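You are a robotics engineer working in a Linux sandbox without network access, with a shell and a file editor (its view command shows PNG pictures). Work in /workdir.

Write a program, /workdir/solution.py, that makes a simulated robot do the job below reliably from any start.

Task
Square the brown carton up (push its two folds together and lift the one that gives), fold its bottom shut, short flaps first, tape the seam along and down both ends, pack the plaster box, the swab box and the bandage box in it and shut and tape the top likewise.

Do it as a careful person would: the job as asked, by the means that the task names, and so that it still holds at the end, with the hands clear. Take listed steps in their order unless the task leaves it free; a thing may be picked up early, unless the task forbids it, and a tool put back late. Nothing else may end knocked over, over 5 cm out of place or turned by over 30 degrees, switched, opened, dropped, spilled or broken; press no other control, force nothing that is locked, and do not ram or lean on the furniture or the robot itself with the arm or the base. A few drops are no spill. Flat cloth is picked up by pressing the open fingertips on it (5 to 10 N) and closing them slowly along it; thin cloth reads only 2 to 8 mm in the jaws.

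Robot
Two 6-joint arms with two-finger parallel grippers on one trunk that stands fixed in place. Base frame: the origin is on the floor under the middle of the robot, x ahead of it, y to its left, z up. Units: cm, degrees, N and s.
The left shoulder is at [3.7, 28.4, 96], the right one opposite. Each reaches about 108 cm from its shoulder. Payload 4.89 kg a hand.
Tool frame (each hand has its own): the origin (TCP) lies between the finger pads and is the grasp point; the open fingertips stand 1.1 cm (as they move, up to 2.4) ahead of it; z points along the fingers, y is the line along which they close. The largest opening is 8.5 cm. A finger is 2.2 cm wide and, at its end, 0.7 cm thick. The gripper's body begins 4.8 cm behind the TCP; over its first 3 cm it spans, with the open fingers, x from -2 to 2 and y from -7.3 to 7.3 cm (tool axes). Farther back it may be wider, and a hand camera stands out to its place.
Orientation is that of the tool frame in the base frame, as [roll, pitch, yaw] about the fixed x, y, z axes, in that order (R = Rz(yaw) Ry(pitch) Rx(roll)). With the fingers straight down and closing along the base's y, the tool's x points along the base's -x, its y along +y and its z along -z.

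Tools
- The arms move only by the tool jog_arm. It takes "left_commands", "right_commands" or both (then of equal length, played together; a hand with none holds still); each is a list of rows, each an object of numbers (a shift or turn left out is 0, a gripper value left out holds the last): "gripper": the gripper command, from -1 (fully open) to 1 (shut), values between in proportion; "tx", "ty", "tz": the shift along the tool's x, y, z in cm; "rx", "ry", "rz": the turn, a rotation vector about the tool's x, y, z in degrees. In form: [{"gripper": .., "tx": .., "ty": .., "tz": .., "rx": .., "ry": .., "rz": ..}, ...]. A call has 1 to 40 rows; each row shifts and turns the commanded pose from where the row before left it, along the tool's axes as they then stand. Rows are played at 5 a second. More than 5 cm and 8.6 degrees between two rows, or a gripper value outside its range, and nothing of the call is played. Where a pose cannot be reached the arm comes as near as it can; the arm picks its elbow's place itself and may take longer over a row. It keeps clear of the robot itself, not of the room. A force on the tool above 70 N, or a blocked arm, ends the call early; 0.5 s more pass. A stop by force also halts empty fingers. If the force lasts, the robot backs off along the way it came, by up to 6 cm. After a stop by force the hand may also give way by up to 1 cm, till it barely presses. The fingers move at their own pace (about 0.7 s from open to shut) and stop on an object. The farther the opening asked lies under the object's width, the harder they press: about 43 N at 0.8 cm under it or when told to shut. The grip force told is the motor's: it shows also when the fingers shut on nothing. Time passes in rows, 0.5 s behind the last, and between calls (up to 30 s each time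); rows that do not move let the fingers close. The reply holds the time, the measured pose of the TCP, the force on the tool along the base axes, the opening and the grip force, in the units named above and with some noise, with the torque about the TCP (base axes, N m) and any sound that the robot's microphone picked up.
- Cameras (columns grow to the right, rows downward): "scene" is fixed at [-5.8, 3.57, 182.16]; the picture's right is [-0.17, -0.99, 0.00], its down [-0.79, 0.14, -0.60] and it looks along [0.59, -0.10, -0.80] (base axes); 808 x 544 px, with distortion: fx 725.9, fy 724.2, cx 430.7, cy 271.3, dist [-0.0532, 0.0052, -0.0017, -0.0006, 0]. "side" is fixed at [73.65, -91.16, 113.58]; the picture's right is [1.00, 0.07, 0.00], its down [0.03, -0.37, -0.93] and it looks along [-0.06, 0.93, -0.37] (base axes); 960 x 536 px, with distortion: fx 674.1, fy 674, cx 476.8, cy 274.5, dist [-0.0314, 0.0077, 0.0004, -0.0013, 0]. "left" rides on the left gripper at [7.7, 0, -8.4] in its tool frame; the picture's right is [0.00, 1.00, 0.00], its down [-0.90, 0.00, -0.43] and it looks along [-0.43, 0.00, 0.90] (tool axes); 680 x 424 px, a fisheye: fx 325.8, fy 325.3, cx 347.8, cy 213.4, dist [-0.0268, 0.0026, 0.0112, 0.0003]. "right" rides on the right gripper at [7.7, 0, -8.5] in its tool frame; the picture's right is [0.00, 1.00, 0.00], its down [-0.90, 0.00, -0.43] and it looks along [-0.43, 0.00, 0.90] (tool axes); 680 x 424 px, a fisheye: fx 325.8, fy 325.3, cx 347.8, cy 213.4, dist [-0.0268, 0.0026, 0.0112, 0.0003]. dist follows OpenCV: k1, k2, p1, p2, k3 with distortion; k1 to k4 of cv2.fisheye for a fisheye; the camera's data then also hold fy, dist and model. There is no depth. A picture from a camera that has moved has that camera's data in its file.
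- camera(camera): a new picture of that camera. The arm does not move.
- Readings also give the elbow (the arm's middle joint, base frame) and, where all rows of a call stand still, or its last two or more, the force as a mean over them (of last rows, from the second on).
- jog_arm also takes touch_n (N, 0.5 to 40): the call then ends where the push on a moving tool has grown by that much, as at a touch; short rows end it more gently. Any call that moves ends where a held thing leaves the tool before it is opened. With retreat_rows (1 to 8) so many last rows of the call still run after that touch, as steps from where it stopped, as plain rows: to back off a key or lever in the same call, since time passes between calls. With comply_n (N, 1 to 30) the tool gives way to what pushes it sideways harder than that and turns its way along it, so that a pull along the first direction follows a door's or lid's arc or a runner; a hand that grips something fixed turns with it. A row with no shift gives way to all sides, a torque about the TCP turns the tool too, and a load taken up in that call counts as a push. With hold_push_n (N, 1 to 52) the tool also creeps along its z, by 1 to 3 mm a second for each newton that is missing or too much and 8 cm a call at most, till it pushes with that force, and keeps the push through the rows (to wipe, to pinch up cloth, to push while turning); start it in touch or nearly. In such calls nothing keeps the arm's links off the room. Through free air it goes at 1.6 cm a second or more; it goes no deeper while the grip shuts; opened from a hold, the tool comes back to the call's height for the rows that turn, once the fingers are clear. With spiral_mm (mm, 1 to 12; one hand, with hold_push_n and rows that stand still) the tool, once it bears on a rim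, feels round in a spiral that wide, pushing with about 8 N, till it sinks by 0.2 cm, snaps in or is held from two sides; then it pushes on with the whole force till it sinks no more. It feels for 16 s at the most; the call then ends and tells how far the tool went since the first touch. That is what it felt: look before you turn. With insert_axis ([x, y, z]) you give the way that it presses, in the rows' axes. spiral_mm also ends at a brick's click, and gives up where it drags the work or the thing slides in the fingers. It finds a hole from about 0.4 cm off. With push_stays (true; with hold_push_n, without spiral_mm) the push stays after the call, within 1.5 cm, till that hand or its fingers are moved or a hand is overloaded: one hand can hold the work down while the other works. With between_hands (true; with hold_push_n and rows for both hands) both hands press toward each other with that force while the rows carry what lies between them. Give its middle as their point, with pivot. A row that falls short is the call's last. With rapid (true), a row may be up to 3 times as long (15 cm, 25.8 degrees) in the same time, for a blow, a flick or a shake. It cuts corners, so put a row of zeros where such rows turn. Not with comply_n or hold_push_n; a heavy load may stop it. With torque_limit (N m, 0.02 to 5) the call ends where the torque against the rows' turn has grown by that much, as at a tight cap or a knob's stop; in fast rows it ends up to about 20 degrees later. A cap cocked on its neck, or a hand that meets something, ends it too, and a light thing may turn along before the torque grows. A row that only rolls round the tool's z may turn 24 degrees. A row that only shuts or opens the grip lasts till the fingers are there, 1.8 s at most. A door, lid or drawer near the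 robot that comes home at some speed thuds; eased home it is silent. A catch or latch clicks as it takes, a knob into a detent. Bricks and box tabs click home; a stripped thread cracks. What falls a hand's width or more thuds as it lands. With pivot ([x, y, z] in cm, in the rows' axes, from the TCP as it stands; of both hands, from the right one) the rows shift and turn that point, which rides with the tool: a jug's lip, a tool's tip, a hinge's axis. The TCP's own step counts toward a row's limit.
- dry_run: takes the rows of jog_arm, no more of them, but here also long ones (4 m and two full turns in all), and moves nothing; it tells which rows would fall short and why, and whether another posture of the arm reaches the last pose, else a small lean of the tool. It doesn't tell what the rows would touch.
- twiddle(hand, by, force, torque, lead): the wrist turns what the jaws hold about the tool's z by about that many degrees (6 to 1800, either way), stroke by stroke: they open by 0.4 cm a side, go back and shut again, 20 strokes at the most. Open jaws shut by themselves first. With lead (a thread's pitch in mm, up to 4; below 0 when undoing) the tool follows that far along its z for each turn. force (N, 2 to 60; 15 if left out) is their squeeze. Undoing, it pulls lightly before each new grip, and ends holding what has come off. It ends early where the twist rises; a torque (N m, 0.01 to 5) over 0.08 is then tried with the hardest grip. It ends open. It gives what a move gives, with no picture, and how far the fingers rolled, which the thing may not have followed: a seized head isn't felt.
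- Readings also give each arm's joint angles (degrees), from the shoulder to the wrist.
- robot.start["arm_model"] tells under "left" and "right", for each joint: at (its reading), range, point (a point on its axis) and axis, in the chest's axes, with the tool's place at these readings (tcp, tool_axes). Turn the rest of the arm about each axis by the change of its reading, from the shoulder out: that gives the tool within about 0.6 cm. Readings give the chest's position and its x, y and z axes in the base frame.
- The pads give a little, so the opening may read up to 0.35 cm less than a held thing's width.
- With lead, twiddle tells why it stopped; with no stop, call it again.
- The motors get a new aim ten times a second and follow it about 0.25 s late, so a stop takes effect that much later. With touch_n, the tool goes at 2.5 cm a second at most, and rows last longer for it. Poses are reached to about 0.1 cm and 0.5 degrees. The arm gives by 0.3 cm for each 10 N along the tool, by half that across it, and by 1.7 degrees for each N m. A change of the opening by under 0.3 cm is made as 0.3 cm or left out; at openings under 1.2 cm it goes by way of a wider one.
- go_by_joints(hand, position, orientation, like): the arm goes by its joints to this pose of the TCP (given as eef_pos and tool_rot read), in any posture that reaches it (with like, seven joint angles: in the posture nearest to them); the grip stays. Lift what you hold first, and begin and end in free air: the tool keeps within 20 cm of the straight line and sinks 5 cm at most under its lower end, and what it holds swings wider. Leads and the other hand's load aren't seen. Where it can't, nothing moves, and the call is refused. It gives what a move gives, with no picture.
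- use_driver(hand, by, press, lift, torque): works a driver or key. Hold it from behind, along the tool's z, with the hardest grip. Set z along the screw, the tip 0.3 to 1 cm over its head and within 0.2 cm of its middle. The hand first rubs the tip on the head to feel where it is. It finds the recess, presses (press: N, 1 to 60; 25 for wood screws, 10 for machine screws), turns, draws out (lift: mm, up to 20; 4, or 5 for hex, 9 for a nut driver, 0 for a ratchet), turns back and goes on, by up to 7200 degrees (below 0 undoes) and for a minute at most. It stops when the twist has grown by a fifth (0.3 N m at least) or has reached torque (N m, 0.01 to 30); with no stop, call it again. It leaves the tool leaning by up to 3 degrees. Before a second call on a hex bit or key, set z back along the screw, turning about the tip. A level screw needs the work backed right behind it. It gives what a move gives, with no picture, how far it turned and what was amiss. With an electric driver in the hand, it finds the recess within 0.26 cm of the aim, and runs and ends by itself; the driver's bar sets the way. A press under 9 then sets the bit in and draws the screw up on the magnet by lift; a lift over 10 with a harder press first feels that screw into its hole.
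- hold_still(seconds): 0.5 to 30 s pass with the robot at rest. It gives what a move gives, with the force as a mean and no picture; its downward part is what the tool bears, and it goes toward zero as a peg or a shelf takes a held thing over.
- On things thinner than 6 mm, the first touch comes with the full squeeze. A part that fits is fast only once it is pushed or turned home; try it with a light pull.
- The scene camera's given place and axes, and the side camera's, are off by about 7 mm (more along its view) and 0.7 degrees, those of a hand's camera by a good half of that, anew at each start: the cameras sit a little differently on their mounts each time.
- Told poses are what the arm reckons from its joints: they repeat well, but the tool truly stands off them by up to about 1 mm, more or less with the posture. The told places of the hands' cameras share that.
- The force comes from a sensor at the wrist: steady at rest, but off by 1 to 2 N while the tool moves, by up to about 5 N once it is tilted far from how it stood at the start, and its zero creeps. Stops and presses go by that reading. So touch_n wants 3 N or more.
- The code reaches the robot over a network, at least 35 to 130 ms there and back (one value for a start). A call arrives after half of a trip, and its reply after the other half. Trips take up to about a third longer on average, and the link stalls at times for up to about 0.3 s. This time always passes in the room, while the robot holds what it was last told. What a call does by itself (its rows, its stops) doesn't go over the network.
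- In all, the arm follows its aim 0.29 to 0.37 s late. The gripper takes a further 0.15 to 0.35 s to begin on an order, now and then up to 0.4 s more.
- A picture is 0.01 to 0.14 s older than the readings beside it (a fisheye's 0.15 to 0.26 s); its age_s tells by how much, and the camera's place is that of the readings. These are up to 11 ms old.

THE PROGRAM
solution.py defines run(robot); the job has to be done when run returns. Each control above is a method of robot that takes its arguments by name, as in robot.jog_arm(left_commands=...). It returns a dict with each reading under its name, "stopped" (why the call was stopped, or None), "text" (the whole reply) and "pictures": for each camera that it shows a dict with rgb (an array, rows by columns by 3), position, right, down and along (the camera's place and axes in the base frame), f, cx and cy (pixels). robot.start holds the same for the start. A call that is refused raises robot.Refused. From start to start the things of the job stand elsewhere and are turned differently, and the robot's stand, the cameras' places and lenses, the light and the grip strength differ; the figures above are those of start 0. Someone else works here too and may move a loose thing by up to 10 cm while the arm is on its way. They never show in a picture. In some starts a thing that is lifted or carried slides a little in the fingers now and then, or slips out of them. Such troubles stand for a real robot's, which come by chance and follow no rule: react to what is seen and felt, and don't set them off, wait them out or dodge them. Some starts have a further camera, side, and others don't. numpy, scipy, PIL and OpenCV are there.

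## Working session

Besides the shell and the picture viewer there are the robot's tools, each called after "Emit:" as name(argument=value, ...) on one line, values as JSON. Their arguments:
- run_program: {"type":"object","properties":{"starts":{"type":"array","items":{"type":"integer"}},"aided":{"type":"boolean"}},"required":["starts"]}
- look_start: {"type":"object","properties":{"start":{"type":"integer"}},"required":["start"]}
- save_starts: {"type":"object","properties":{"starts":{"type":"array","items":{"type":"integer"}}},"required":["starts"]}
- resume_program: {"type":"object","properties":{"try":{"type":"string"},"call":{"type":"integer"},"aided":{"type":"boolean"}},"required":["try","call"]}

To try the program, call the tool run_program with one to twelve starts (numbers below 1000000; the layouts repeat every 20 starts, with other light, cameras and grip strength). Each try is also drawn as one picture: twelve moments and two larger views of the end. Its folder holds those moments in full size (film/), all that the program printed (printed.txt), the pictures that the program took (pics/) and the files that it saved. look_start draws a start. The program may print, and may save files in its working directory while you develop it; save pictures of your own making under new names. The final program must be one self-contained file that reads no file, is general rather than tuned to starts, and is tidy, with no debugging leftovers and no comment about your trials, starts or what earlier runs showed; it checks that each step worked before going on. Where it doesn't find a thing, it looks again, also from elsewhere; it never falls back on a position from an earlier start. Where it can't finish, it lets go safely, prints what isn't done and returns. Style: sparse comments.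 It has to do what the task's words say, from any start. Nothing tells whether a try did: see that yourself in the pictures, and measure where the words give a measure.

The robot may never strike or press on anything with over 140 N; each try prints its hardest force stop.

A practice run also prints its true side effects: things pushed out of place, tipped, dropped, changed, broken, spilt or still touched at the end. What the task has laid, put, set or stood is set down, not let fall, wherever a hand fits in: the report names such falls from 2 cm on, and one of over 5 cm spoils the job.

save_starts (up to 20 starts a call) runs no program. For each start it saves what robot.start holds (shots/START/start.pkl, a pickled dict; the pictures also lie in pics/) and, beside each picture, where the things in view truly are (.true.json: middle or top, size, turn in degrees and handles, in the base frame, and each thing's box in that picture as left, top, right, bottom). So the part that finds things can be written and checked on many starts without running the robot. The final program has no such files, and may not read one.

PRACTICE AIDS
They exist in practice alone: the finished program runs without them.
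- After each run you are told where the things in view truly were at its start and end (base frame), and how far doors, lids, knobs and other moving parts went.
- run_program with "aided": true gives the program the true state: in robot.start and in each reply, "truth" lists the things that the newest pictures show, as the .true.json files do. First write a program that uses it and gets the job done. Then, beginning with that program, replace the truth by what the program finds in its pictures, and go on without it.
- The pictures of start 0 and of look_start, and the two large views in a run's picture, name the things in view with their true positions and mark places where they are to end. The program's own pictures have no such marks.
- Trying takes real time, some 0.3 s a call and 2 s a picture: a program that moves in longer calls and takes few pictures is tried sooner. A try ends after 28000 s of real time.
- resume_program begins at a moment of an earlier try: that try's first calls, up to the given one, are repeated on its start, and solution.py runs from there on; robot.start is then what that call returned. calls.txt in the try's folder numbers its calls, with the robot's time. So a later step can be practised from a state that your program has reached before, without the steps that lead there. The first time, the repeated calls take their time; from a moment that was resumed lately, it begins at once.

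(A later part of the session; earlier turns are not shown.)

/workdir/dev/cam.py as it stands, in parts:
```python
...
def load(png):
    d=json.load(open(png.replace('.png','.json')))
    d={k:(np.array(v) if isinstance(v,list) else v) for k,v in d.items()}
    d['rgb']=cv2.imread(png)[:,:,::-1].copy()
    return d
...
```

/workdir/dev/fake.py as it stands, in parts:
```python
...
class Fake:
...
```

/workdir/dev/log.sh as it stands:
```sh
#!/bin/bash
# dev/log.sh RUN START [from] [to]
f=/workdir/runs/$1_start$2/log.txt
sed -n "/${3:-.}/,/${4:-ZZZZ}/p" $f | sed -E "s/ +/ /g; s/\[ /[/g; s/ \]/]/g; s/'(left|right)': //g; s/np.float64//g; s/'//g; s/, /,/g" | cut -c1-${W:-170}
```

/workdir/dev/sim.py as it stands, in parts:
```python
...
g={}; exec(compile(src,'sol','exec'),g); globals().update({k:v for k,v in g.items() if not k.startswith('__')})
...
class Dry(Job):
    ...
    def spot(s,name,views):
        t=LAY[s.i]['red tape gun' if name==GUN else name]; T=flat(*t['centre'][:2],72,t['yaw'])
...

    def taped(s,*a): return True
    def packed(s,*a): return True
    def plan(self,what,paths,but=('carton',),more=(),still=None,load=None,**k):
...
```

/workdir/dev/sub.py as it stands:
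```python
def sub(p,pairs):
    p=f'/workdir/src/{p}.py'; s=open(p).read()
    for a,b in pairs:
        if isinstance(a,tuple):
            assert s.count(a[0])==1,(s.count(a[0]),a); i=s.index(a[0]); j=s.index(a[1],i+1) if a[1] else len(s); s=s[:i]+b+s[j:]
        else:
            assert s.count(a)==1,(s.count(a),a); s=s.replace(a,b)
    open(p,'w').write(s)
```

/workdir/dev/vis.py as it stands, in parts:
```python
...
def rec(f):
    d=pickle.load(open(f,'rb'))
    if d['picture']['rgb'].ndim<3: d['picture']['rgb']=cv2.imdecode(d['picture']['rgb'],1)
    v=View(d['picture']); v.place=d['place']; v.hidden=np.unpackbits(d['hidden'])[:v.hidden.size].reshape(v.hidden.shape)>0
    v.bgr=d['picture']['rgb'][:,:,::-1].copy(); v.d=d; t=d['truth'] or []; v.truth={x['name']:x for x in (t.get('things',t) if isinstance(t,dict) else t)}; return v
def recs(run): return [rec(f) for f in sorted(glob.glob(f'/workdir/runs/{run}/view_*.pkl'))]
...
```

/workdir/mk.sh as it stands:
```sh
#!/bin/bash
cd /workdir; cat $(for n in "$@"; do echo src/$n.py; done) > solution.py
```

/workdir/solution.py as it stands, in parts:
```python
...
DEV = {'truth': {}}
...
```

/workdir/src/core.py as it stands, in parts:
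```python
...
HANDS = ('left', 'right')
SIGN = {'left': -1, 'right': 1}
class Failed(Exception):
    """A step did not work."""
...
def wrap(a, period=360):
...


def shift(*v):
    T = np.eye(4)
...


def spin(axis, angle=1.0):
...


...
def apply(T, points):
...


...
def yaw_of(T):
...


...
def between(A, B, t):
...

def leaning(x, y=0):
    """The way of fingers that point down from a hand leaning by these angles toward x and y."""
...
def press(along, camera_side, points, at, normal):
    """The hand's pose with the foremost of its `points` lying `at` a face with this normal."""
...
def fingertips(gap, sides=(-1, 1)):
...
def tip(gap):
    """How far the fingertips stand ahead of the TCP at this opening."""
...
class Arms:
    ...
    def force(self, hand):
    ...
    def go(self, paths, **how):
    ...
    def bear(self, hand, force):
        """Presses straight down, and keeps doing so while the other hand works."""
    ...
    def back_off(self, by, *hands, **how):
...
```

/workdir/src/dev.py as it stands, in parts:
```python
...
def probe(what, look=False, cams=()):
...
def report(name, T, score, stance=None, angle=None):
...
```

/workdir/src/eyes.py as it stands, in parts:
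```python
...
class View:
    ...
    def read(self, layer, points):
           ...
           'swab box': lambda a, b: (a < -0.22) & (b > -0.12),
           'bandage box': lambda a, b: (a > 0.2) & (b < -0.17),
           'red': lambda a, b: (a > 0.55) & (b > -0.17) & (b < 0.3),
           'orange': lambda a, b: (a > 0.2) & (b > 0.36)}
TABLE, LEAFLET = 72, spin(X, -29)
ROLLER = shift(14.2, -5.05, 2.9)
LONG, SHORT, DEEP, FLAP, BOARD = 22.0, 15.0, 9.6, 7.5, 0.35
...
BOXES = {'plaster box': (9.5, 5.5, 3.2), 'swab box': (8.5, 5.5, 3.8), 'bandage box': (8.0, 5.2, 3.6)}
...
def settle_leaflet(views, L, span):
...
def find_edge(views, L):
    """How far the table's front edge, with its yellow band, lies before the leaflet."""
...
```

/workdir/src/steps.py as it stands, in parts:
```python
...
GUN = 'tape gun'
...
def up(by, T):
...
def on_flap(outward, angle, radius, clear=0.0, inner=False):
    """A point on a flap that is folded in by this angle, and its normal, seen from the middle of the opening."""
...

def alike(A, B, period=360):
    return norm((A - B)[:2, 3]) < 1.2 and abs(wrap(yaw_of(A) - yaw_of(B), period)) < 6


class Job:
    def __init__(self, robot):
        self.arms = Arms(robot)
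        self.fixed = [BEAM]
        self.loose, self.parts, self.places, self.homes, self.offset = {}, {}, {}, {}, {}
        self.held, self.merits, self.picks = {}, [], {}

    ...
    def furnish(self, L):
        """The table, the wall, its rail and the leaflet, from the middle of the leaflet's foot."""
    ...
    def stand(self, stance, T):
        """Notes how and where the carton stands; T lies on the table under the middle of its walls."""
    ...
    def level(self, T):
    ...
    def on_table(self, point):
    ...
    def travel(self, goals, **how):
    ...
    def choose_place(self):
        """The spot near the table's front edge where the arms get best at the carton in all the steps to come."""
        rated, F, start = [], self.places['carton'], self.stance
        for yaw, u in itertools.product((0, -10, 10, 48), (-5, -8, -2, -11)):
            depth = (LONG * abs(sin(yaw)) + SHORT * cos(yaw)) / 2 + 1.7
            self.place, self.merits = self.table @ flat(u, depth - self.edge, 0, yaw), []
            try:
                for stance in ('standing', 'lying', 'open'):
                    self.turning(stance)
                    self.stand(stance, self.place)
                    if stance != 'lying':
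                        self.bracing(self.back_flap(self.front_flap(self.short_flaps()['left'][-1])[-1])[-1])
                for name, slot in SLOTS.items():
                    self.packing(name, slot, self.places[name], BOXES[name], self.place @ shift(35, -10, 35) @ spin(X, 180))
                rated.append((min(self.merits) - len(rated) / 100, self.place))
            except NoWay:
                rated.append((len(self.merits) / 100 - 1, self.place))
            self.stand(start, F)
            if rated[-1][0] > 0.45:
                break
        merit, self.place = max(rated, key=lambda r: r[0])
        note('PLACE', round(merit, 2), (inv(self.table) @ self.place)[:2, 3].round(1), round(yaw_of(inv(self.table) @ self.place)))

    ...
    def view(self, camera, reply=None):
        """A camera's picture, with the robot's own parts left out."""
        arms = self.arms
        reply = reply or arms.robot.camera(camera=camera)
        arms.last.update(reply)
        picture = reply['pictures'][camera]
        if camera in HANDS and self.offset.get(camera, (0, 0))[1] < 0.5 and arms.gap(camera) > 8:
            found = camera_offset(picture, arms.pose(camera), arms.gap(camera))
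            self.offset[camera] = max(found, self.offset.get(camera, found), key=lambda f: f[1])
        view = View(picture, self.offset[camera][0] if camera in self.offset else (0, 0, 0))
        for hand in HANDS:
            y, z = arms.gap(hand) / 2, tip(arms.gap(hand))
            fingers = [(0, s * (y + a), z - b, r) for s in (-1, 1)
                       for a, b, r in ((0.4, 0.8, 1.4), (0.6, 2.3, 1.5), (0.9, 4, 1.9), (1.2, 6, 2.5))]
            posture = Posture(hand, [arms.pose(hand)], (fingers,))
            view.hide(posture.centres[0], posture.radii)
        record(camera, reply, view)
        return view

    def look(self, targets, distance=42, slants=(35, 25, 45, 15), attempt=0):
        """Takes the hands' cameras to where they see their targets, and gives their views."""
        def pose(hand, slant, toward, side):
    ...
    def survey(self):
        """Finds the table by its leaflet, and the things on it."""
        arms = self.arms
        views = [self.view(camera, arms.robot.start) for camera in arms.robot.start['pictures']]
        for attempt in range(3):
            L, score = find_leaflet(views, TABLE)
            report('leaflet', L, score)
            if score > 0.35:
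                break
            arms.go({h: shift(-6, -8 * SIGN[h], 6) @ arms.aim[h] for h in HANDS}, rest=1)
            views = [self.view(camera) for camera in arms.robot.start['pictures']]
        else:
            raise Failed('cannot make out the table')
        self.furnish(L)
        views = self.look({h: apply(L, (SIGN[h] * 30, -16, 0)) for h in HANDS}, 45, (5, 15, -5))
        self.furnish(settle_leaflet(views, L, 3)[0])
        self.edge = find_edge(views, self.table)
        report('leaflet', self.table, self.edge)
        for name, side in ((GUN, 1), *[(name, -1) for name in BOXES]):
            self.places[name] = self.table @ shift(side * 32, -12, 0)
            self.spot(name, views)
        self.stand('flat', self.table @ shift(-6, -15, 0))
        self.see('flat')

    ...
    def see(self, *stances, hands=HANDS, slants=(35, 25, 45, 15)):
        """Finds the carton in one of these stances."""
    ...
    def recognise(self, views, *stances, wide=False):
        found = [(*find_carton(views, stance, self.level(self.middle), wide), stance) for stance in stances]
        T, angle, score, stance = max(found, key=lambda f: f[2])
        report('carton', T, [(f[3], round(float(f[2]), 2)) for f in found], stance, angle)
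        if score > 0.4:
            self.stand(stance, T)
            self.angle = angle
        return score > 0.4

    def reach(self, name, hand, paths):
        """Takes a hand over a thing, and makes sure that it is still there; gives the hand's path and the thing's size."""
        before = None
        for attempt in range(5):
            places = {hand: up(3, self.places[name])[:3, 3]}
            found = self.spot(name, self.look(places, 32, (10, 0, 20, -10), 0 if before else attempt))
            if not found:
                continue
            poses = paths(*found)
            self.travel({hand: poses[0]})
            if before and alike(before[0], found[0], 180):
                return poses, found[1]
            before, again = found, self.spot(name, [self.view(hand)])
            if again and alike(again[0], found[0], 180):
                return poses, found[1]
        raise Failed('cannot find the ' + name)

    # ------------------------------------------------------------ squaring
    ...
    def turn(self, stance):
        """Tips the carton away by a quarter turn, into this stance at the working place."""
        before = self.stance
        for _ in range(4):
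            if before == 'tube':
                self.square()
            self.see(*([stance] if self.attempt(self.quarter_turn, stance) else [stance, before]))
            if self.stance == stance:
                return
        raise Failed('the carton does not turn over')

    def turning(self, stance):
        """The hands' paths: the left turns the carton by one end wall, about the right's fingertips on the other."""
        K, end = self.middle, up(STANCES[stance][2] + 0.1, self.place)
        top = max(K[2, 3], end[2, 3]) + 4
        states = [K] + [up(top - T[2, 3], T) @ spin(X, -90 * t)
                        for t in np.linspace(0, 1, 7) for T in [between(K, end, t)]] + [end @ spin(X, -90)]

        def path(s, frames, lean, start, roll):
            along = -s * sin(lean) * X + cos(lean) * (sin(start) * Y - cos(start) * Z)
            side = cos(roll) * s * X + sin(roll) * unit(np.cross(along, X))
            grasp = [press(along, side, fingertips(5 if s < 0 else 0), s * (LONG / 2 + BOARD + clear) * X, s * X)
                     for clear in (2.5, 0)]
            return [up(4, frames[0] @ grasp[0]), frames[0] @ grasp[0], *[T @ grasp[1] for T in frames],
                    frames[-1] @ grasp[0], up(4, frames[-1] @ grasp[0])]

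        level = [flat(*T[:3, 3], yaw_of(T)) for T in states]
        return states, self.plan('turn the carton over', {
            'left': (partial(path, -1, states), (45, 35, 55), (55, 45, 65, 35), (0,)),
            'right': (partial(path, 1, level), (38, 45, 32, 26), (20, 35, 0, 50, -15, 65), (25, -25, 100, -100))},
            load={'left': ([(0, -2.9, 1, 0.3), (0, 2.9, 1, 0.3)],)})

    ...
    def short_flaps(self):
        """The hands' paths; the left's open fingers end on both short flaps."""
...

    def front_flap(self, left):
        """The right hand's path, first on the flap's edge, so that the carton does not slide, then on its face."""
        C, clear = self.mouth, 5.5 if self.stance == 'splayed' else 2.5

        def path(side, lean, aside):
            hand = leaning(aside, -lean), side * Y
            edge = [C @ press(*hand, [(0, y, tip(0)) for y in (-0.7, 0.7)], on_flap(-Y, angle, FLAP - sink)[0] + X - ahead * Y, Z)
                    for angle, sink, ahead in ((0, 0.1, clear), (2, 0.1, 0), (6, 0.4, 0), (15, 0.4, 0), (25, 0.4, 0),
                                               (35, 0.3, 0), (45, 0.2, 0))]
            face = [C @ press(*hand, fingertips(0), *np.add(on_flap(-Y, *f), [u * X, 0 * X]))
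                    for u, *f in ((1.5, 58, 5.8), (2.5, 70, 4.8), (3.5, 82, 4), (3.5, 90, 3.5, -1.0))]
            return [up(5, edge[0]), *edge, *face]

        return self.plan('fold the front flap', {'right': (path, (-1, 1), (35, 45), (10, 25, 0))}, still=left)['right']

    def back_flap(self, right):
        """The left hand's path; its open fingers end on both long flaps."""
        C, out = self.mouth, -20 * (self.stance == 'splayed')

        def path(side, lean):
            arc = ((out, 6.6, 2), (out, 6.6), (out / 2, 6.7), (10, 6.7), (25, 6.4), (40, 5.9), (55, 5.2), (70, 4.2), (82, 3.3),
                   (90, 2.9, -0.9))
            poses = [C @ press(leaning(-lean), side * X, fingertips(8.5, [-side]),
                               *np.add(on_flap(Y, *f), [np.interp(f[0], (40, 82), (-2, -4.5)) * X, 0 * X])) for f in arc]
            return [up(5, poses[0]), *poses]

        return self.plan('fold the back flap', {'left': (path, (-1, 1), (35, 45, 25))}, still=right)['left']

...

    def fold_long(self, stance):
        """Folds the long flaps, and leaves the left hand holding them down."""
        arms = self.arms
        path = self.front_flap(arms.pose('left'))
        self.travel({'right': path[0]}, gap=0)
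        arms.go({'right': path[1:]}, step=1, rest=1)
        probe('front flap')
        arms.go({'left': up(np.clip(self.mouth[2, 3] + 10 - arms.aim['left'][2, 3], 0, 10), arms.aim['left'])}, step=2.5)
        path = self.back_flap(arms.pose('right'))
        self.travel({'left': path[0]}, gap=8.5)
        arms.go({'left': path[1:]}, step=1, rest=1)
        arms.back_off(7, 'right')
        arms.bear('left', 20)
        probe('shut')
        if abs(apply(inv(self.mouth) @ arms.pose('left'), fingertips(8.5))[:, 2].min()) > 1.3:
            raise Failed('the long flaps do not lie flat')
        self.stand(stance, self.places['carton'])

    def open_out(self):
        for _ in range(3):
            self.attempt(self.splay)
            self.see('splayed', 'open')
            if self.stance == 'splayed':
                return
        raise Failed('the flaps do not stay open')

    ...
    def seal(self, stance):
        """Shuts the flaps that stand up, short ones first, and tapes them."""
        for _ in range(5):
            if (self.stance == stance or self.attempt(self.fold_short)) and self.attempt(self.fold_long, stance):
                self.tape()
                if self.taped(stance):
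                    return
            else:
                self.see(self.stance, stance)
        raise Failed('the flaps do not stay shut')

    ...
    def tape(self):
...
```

```bash
cd /workdir; cat > /tmp/e.py <<'EOF'
exec(open('/workdir/dev/sub.py').read())
sub('eyes',[("'bandage box': lambda a, b: (a > 0.2) & (b < -0.17),","'bandage box': lambda a, b: (a > 0.2) & (a < 0.62) & (b < -0.2),"),
("(a > 0.55) & (b > -0.17) & (b < 0.3)","(a > 0.55) & (b > -0.28) & (b < 0.3)"),
("TABLE, LEAFLET = 72, spin(X, -29)","TABLE, TABLE_TINT, LEAFLET = 72, (0.12, 0.055), spin(X, -29)")])
sub('steps',[("self.loose, self.parts, self.places, self.homes, self.offset = {}, {}, {}, {}, {}","self.loose, self.parts, self.places, self.homes = {}, {}, {}, {}\n        self.offset, self.cast = {}, {}"),
("        for hand in HANDS:\n            y, z = arms.gap","        view.tone[..., 1:] -= self.cast.get(camera, 0)\n        for hand in HANDS:\n            y, z = arms.gap"),
(("        views = self.look({h: apply(L, (SIGN[h] * 30","        self.stand('flat', self.table @"),'''        targets = {h: apply(L, (SIGN[h] * 30, -16, 0)) for h in HANDS}
        views = self.look(targets, 45, (5, 15, -5))
        for hand, view in zip(HANDS, views):
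            self.cast[hand] = np.median(view.tone[~view.hidden], axis=0)[1:] - np.float32(TABLE_TINT)
            view.tone[..., 1:] -= self.cast[hand]
        self.furnish(settle_leaflet(views, L, 3)[0])
        self.edge = find_edge(views, self.table)
        report('leaflet', self.table, self.edge)
        missing = [GUN, *BOXES]
        self.places = {name: self.level(shift(targets['right' if name == GUN else 'left'])) for name in missing}
        for attempt in (1, 2, 3):
            missing = [name for name in missing if not self.spot(name, views)]
            if missing and attempt < 3:
                views = self.look(targets, 45, (5, 15, -5), attempt)
''')])
s=open('/workdir/dev/vis.py').read()
s=s.replace("    v.bgr=d['picture']","    v.tone[...,1:]-=d['job'].get('cast',{}).get(d['camera'],0)\n    v.bgr=d['picture']")
open('/workdir/dev/vis.py','w').write(s)
EOF
python3 /tmp/e.py; ./mk.sh core eyes steps dev t1; python3 dev/sim.py 0 | cut -c1-150; W=200 dev/log.sh 043 25 "short flaps" | grep -n -A7 "short flaps" | tail -16; for s in 35 21 29 24; do W=200 dev/log.sh 043 $s | grep -A1 "\[front flap" | tail -2; done; ls runs/043_start25 | grep -v view_
```

```text
0 rows 1963 ease 0.50 1.02 room 1.6 2.1 apart 1.6 | ROOM None 0.83 | PLACE 0.44 [-11.  -18.3] -10
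2-[front flap] t=138.2 | l [-0.29 3.07 17.08] F [1.1 -1.8 4.1] g 8.52 | r [4.27 -4.6 19.56] F [-1.3 2.5 14.2] g 0.0
3-[shut] t=151.9 | l [-4.1 -0.03 18.79] F [0.3 -2. 19.9] g 8.72 | r [6.47 -9.54 23.69] F [1.5 1.1 1.4] g 0.0
4-SEE #15 carton at [-4.4 -20.3] -2 err [-0.13 -0.09] -0.0 [(capped,0.6)] capped 90 backB=89 backT=3 frontB=90 leftB=90 rightB=90 rightW=89
5-SEE #15 carton at [-4.4 -20.2] -1 err [-0.13 -0.04] 0.2 0 seam 0 backB=89 backT=3 frontB=90 leftB=90 rightB=90 rightW=89
6-SEE #16 red tape gun at [33.2 -9.7] 102 err [0.18 0.15] 0.5 1.0 
7-SEE #17 red tape gun at [33.4 -10.4] 101 err [-0.47 0.08] 0.0 0.82 
8-[gun] t=177.3 | l [-4.5 -0.12 18.72] F [2. -2. 18.7] g 8.76 | r [39.94 7.37 7.72] F [1.5 0.2 -3.1] g 2.2
--
57:[short flaps 4.8] t=477.0 | l [-0.26 2.9 10.2] F [0.7 1.7 5.] g 8.56 | r [13.7 2.69 22.49] F [-0.2 0.5 -0.2] g 0.0
58-[front flap] t=487.2 | l [-0.16 2.51 10.07] F [5.3 -7.9 2.7] g 8.56 | r [4.13 -3.99 12.18] F [-3.6 12.4 5.7] g 0.0
59-[shut] t=501.3 | l [-4.27 0.15 10.71] F [-1.7 5.5 12.6] g 8.68 | r [6.76 -8.18 17.38] F [0.9 0.5 0.2] g 0.0
60- moved brown carton [-6.2 -8.2 0.] tilt 90 t None
61- moved plaster box [-4.1 -7.9 0.] tilt 0 t None
62- moved swab box [-5.3 -9. 0.] tilt 0 t None
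63- moved bandage box [-4.2 -8. 0.] tilt 0 t None
64-SEE #43 carton at [-2.1 -30.7] 5 err [-0.01 -0.15] -0.2 [(shut,0.58)] shut 90 backB=90 backT=46 frontB=90 frontT=-76 leftB=90 leftT=116 rightB=90 rightT=88 rightW=88
[front flap] t=464.9 | l [-0.21 2.61 10.31] F [0.1 -0.6 3.8] g 8.6 | r [3.82 -4.46 12.59] F [-0. 3.1 11.3] g 0.0
[shut] t=478.3 | l [-4.35 -0.06 11.48] F [2.2 -4.2 19.] g 8.68 | r [4.81 -8.65 17.73] F [0.7 -0.4 2.2] g 0.0
[front flap] t=468.7 | l [-0.3 2.68 10.11] F [-0.1 0.3 4.7] g 8.58 | r [3.86 -4.37 12.53] F [-3.2 6.2 12.3] g 0.0
[shut] t=482.6 | l [-4.27 -0.05 11.43] F [4.4 -0.6 19.4] g 8.64 | r [4.81 -8.54 17.71] F [-0.2 1.4 -0.1] g 0.0
[front flap] t=758.2 | l [-0.14 2.99 10.17] F [-0.9 -0.2 4.8] g 8.57 | r [4.23 -4.24 12.33] F [-2.7 5.4 10.] g 0.0
[shut] t=772.3 | l [-4.06 -0.15 11.42] F [2.5 -2.8 19.3] g 8.68 | r [6.73 -8.2 17.35] F [-2. 2.2 0.] g 0.0
[front flap] t=539.9 | l [-0.15 2.73 10.25] F [-0.7 -1. 3.4] g 8.61 | r [3.76 -4.43 12.51] F [-0.7 4.6 8.3] g 0.0
[shut] t=554.5 | l [-4.33 -0.08 11.47] F [2.7 -2. 18.6] g 8.68 | r [4.78 -8.51 17.72] F [0.7 0.2 -1.2] g 0.0
calls.txt
film
film.png
log.txt
pics
printed.txt
solution.py
```

```bash
cd /workdir; for s in 25 35 21 29 24; do W=200 dev/log.sh 043 $s | grep "splayed" | tail -1; done;  W=160 dev/log.sh 043 25 | grep -B3 "t=477" | head -4; for s in 0 13 15 22 9; do W=200 dev/log.sh 042 $s | grep "splayed" | tail -1 | cut -c40-; done; grep -h "plan fold the front" runs/04[23]*/log.txt | cut -c1-100 | sort | uniq -c
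```

```text
SEE #41 carton at [-4.9 -20.4] -4 err [-0.06 -0.08] 0.8 [(splayed,0.64)] splayed 90 backB=90 backT=-17 frontB=90 frontT=-16 leftB=90 rightB=90 rightW=88
SEE #41 carton at [-7.7 -20.6] -4 err [0.13 0.04] 0.0 [(splayed,0.61)] splayed 90 backB=90 backT=-15 frontB=90 frontT=-19 leftB=90 rightB=90 rightW=91
SEE #41 carton at [-7.6 -21.3] -5 err [0.14 0.12] -0.3 [(splayed,0.61)] splayed 90 backB=90 backT=-15 frontB=90 frontT=-19 leftB=90 rightB=90 rightW=91
SEE #57 carton at [-7.6 -20.3] -5 err [0.15 0.25] 0.5 [(splayed,0.62)] splayed 90 backB=90 backT=-14 frontB=90 frontT=-18 leftB=90 rightB=90 rightW=89
SEE #44 carton at [-10.8 -17.3] -15 err [0.05 -0.17] -0.1 [(splayed,0.59)] splayed 90 backB=90 backT=-19 frontB=90 frontT=-14 leftB=90 rightB=90 rightW=88
SEE #39 carton at [-4.9 -20.5] -4 err [-0.06 -0.15] 0.4 [(splayed,0.67)] splayed 90 backB=90 backT=-17 frontB=90 frontT=-16 leftB=90 rightB=90 rightW=88
PACKED 59 [5.41 0.23]
SEE #41 carton at [-4.9 -20.4] -4 err [-0.06 -0.08] 0.8 [(splayed,0.64)] splayed 90 backB=90 backT=-17 frontB=90 frontT=-16 leftB=90 rightB=90 rightW=88
[short flaps 4.8] t=477.0 | l [-0.26 2.9 10.2] F [0.7 1.7 5.] g 8.56 | r [13.7 2.69 22.49] F [-0.2 0.5 -0.2] g 0.0
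0.05 0.22] 0.1 [(splayed,0.63)] splayed 90 backB=90 backT=-18 frontB=90 frontT=-16 leftB=90 rightB=90 rightW=89
0.1 -0.32] 0.8 [(splayed,0.57)] splayed 90 backB=90 backT=-18 frontB=90 frontT=-16 leftB=90 rightB=90 rightW=88
-0.04 0.22] 0.0 [(splayed,0.57)] splayed 90 backB=90 backT=-13 frontB=90 frontT=-20 leftB=90 rightB=90 rightW=90
0.02 -0.12] 0.3 [(splayed,0.6)] splayed 90 backB=90 backT=-17 frontB=90 frontT=-17 leftB=90 rightB=90 rightW=88
      1 plan fold the front flap -0.22 {'right': (-1, 35, 25), 'left': None}
      1 plan fold the front flap -0.8 {'right': (-1, 35, 25), 'left': None}
```

```bash
cd /workdir; grep -n -E " 4(7[0-9]|8[0-9])\.[0-9]" runs/043_start25/calls.txt | cut -c1-260; cat > /tmp/t.py <<'EOF'
exec(open('/workdir/dev/vis.py').read())
import glob
for s in (25,35,21):
    vs=[pickle.load(open(f,'rb')) for f in sorted(glob.glob(f'/workdir/runs/043_start{s}/view_04[0-3].pkl'))]
    for d in vs[1:3]: print(s,d['camera'],d['time'],d['job']['stance'],d['job']['picks'],d['job']['table'][2,3].round(2),d['job']['mouth'][2,3].round(2))
EOF
python3 /tmp/t.py; ls runs/043_start25/film
```

```text
169:169 470.0 s jog_arm
170:170 475.2 s jog_arm
171:171 477.0 s jog_arm
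172:172 480.4 s jog_arm
173:173 487.2 s jog_arm
174:174 488.8 s jog_arm
25 right None splayed {'left': (35, 15, 0), 'right': (35, 15, 45)} 71.96 81.91
25 right None shut {'right': (35, 15, 45), 'left': None} 71.96 81.91
35 right None splayed {'left': (35, 15, 0), 'right': (35, 25, 45)} 71.92 81.87
35 right None shut {'right': (35, 25, 45), 'left': None} 71.92 81.87
21 right None splayed {'left': (35, 15, 0), 'right': (35, 15, 0)} 71.92 81.87
21 right None shut {'right': (35, 15, 0), 'left': None} 71.92 81.87
00_0s.png
01_25s.png
02_49s.png
03_112s.png
04_149s.png
05_193s.png
06_246s.png
07_310s.png
08_389s.png
09_542s.png
10_640s.png
11_682s.png
```

```bash
cd /workdir; cat > /tmp/t.py <<'EOF'
import sys,os; sys.argv=['x']; sys.path.insert(0,'/workdir/dev')
src=open('/workdir/dev/sim.py').read().split("if __name__")[0]; exec(src)
for s,lp in ((25,(-0.26,2.9,10.2)),(35,(-0.26,2.9,10.2)),(21,(-0.26,2.9,10.2)),(29,(-0.26,2.9,10.2))):
    k={25:41,35:41,21:41,29:57}[s]
    d=pickle.load(open(f'/workdir/runs/043_start{s}/view_{k:03d}.pkl','rb'))
    job=DEV['job']=Job(Fake(s%20)); vars(job).update(d['job']); g['note']=lambda *a:None
    p=job.short_flaps(); lp=job.picks
    path=job.front_flap(p['left'][-1]); print(s,lp,job.picks,round(job.merits[-1],2))
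    W=inv(job.mouth)
    for T in path[1:5]:
        P=apply(W@T,fingertips(0)); print('   low',P[P[:,2].argmin()],'high',P[P[:,2].argmax()])
EOF
python3 /tmp/t.py
```

```text
25 {'left': (1, 10), 'right': (1, 45, 25)} {'right': (-1, 35, 25), 'left': None} 1.0
   low [  0.91 -14.28   6.87] high [  0.14 -12.42   8.53]
   low [ 0.91 -8.52  6.87] high [ 0.14 -6.66  8.53]
   low [ 0.91 -8.03  6.56] high [ 0.14 -6.18  8.22]
   low [ 0.91 -6.93  6.41] high [ 0.14 -5.07  8.07]
35 {'left': (1, 20), 'right': (1, 45, 15)} {'right': (-1, 35, 10), 'left': None} 1.0
   low [  1.32 -14.26   6.79] high [  0.15 -12.44   8.26]
   low [ 1.32 -8.5   6.79] high [ 0.15 -6.69  8.27]
   low [ 1.32 -8.01  6.48] high [ 0.15 -6.2   7.96]
   low [ 1.32 -6.91  6.33] high [ 0.15 -5.09  7.81]
21 {'left': (1, 20), 'right': (1, 45, 15)} {'right': (-1, 35, 10), 'left': None} 1.0
   low [  1.32 -14.26   6.79] high [  0.15 -12.44   8.26]
   low [ 1.32 -8.5   6.79] high [ 0.15 -6.69  8.27]
   low [ 1.32 -8.01  6.48] high [ 0.15 -6.2   7.96]
   low [ 1.32 -6.91  6.33] high [ 0.15 -5.09  7.81]
29 {'left': (1, 10), 'right': (1, 45, 25)} {'right': (-1, 35, 25), 'left': None} 1.0
   low [  0.91 -14.28   6.87] high [  0.14 -12.42   8.53]
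   low [ 0.91 -8.52  6.87] high [ 0.14 -6.66  8.53]
   low [ 0.91 -8.03  6.56] high [ 0.14 -6.18  8.22]
   low [ 0.91 -6.93  6.41] high [ 0.14 -5.07  8.07]
```

```bash
cd /workdir; cat > /tmp/e.py <<'EOF'
exec(open('/workdir/dev/sub.py').read())
sub('steps',[(("    def front_flap(self","    def back_flap"),'''    def front_flap(self, left, wide=True):
        """The right hand's path, first on the flap's edge, so that the carton does not slide, then on its face."""
        C = self.mouth
        arc = [(-55, 1.2), (-35, 1.2), (-18, 1.1), (-8, 0.7), (0, 0.5)] if wide else [(-20, -0.4), (2, 0.1)]
        arc += [(6, 0.4), (15, 0.4), (25, 0.4), (35, 0.3), (45, 0.2)]

        def path(side, lean, aside):
            hand = leaning(aside, -lean), side * Y
            edge = [C @ press(*hand, [(0, y, tip(0)) for y in (-0.7, 0.7)], on_flap(-Y, angle, FLAP - sink)[0] + X, Z)
                    for angle, sink in arc]
            face = [C @ press(*hand, fingertips(0), *np.add(on_flap(-Y, *f), [u * X, 0 * X]))
                    for u, *f in ((1.5, 58, 5.8), (2.5, 70, 4.8), (3.5, 82, 4), (3.5, 90, 3.5, -1.0))]
            return [up(5 + 4 * wide, edge[0]), *edge, *face]

        return self.plan('fold the front flap', {'right': (path, (-1, 1), (35, 45), (10, 25, 0))}, still=left)['right']

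'''),
(("    def fold_long(self","    def open_out"),'''    def fold_long(self, stance, again):
        """Folds the long flaps, and leaves the left hand holding them down."""
        arms = self.arms
        path = self.front_flap(arms.pose('left'), again or self.stance == 'splayed')
        self.travel({'right': path[0]}, gap=0)
        free = arms.force('right')
        arms.go({'right': path[1:]}, step=1, rest=2)
        _, back, down = (arms.force('right') - free) @ self.mouth[:3, :3]
        probe(f'front flap {back:.1f} {down:.1f}')
        if down < max(4, back):
            raise Failed('the front flap is not under the fingers')
        arms.go({'left': up(np.clip(self.mouth[2, 3] + 10 - arms.aim['left'][2, 3], 0, 10), arms.aim['left'])}, step=2.5)
        path = self.back_flap(arms.pose('right'))
        self.travel({'left': path[0]}, gap=8.5)
        self.stand(stance, self.places['carton'])
        arms.go({'left': path[1:]}, step=1, rest=1)
        arms.back_off(7, 'right')
        arms.bear('left', 20)
        height = apply(inv(self.mouth) @ arms.pose('left'), fingertips(8.5))[:, 2].min()
        probe(f'shut {height:.2f}')
        if not -0.6 < height < 1.2:
            raise Failed('the long flaps do not lie flat')

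'''),
(("        for _ in range(5):\n            if (self.stance == stance or","    def taped"),'''        for attempt in range(5):
            if not alike(self.places['carton'], self.place, 360, 4):
                self.turn(self.stance)
            if (self.stance == stance or self.attempt(self.fold_short)) and self.attempt(self.fold_long, stance, attempt > 0):
                self.tape()
                if self.taped(stance):
                    return
            else:
                before = self.stance
                self.see(before, stance)
                self.stand(before, self.places['carton'])
        raise Failed('the flaps do not stay shut')

'''),
('''def alike(A, B, period=360):
    return norm((A - B)[:2, 3]) < 1.2 and abs(wrap(yaw_of(A) - yaw_of(B), period)) < 6''',
'''def alike(A, B, period=360, within=1.2):
    return norm((A - B)[:2, 3]) < within and abs(wrap(yaw_of(A) - yaw_of(B), period)) < 5 * within'''),
("self.front_flap(self.short_flaps()['left'][-1])[-1]","self.front_flap(self.short_flaps()['left'][-1], stance == 'open')[-1]"),
('''        top = max(K[2, 3], end[2, 3]) + 4
        states = [K] + [up(top - T[2, 3], T) @ spin(X, -90 * t)
                        for t in np.linspace(0, 1, 7) for T in [between(K, end, t)]] + [end @ spin(X, -90)]''',
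'''        top, by = max(K[2, 3], end[2, 3]) + 4, -90 * (stance != self.stance)
        states = [K] + [up(top - T[2, 3], T) @ spin(X, by * t)
                        for t in np.linspace(0, 1, 7) for T in [between(K, end, t)]] + [end @ spin(X, by)]'''),
('"""Tips the carton away by a quarter turn, into this stance at the working place."""','"""Brings the carton to the working place, tipping it away by a quarter turn if the stance is a new one."""'),
("        if score > 0.4:\n            self.stand(stance, T)\n            self.angle = angle\n        return score > 0.4",
 "        if score < 0.42 or not self.on_table(T[:3, 3]):\n            return False\n        self.stand(stance, T)\n        self.angle = angle\n        return True"),
])
EOF
python3 /tmp/e.py; ./mk.sh core eyes steps dev t1; python3 dev/sim.py | cut -c1-200 | sed -E 's/ROOM None [0-9.]* \| //; s/rows [0-9]* //'; grep -h "^SEE.*carton" runs/04[23]*/log.txt | grep -v -E "tube|flat|seam" | grep -o "'[a-z]*', 0\.[0-9]*" | sort | awk -F, '{a[$1]=a[$1] $2} END{for(k in a) print k, substr(a[k],1,40)}'
```

```text
0 ease 0.50 1.02 room 1.6 2.1 apart 1.6 | PLACE 0.44 [-11.  -18.3] -10
1 ease 1.28 1.29 room 2.2 2.1 apart 4.5 | PLACE 0.69 [ -8.  -20.1] 0
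2 ease 1.64 1.11 room 1.4 2.1 apart 4.5 | ROOM [ 3. -3.] 0.5 | PLACE 0.45 [ -8.  -20.1] 0
3 ease 1.28 0.13 room 0.9 1.4 apart 3.6 | ROOM [ 6.4 -2.1] 0.58 | PLACE 0.07 [ -8.  -14.4] 48 | take the gun 0.35  | hold the carton from behind 0.23  | turn the carton over
4 ease 0.63 1.04 room 2.2 2.1 apart 2.5 | square the carton 0.27  | square the carton 0.27  | PLACE 0.54 [ -8.  -18.3] 10
5 ease 0.03 0.70 room 2.1 2.1 apart 3.1 | PLACE 0.29 [ -5.  -20.1] 0 | hold the carton from behind 0.3  | hold the carton from behind 0.29 
6 ease 0.88 1.01 room 3.4 2.1 apart 4.5 | PLACE 0.69 [ -8.  -20.1] 0
7 ease 1.40 1.02 room 2.8 2.1 apart 4.5 | ROOM [-3.  0.] 0.55 | PLACE 0.69 [ -8.  -20.1] 0
8 ease 0.92 1.21 room 3.2 2.1 apart 4.5 | ROOM [-6.   0.6] 0.78 | PLACE 0.69 [ -8.  -20.1] 0
9 ease 0.02 0.56 room 3.5 2.1 apart 4.5 | ROOM [-6.4 -1.9] 0.74 | PLACE 0.67 [ -8.  -20.1] 0 | take the gun -0.26  | take the gun -0.26  | take the gun -0.56 
10 ease 0.95 1.16 room 3.2 2.1 apart 4.5 | PLACE 0.57 [ -5.  -20.1] 0
11 ease 1.23 1.15 room 1.7 2.1 apart 4.5 | PLACE 0.56 [ -8.  -20.1] 0
12 ease 1.00 0.85 room 3.1 2.1 apart 4.5 | ROOM [-0.3 -3. ] 0.76 | PLACE 0.69 [ -8.  -20.1] 0
13 ease 1.69 1.00 room 1.5 2.1 apart 4.5 | PLACE 0.49 [ -8.  -20.1] 0
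14 ease 0.50 0.83 room 3.3 2.1 apart 4.5 | ROOM [-5.9  0.9] 0.49 | PLACE 0.49 [ -8.  -20.1] 0
15 ease 0.41 0.92 room 3.4 2.1 apart 4.5 | ROOM [-3.  -0.4] 0.6 | PLACE 0.69 [ -8.  -20.1] 0
16 ease 0.87 0.68 room 3.2 2.1 apart 4.5 | PLACE 0.69 [ -8.  -20.1] 0
17 ease 1.31 0.24 room 3.1 2.6 apart 2.2 | square the carton 0.24  | square the carton 0.24  | PLACE 0.48 [ -5.  -20.1] 0
18 ease 0.31 0.64 room 3.5 2.1 apart 4.5 | ROOM [-0. -3.] 0.84 | PLACE 0.69 [ -8.  -20.1] 0
19 ease 1.12 1.12 room 3.9 2.1 apart 4.3 | ROOM [-6.   0.7] 0.47 | PLACE 0.52 [ -8.  -20.1] 0
'open'  0.48 0.48 0.49 0.5 0.51 0.58 0.59 0.59 
'lying'  0.48 0.5 0.5 0.5 0.52 0.53 0.53 0.54 0.
'shut'  0.39 0.39 0.39 0.4 0.4 0.41 0.42 0.42 0
'capped'  0.55 0.55 0.55 0.56 0.56 0.57 0.57 0.57
'splayed'  0.57 0.57 0.57 0.57 0.58 0.59 0.6 0.6 0
'standing'  0.58 0.59 0.59 0.6 0.6 0.61 0.61 0.62 0
```

```bash
cd /workdir; grep "^SEE.*carton" runs/04[123]*/log.txt | grep "'shut', 0.[34]" | cut -c6-130 | sed -E 's/ +/ /g; s/.log.txt:SEE//' | head -20
```

```text
041_start16 #43 carton at [ -3.9 -20.1] -4 err [0.35 0.07] -1.3 [('shut', 0.46)] shut 90 backB=90 backT=90 frontB
041_start6 #44 carton at [ -7.3 -19.5] -0 err [ 0.16 -0.07] 2.3 [('shut', 0.48)] shut 90 backB=90 backT=90 frontB
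042_start15 #53 carton at [ -7.3 -23.3] -3 err [ 0.29 -2.29] -0.3 [('shut', 0.49)] shut 90 backB=90 backT=90 fron
042_start22 #59 carton at [ -4.5 -17.9] 4 err [ 0.21 -0.17] 0.1 [('shut', 0.47)] shut 90 backB=90 backT=90 frontB
043_start25 #50 carton at [-11.7 -42.4] 3 err [-3.46 -8.32] 16.3 [('shut', 0.39)] shut 90 backB=90 backT=31 front
043_start25 #52 carton at [ 1.1 -44. ] 0 err [ 9.3 -6.84] 13.7 [('shut', 0.49)] shut 90 backB=90 backT=31 front
043_start25 #54 carton at [ -7.2 -43.7] -0 err [ 1.21 -8.49] 13.3 [('shut', 0.41)] shut 90 backB=90 backT=31 fron
043_start25 #57 carton at [-18. -42.3] -1 err [-9.67 -9.72] 12.6 [('shut', 0.4), ('shut', 0.4)] shut 90 backB=90
043_start25 #59 carton at [-19.7 -49.2] -1 err [ -9.59 -16.83] 12.9 [('shut', 0.45), ('shut', 0.45)] shut 90 back
043_start25 #62 carton at [-31.4 -46.8] 0 err [-21.61 -17.28] 14.1 [('shut', 0.42), ('shut', 0.42)] shut 90 backB
043_start25 #65 carton at [-36.9 -44.9] 7 err [-27.42 -16.74] 20.3 [('shut', 0.39), ('shut', 0.39)] shut 90 backB
```

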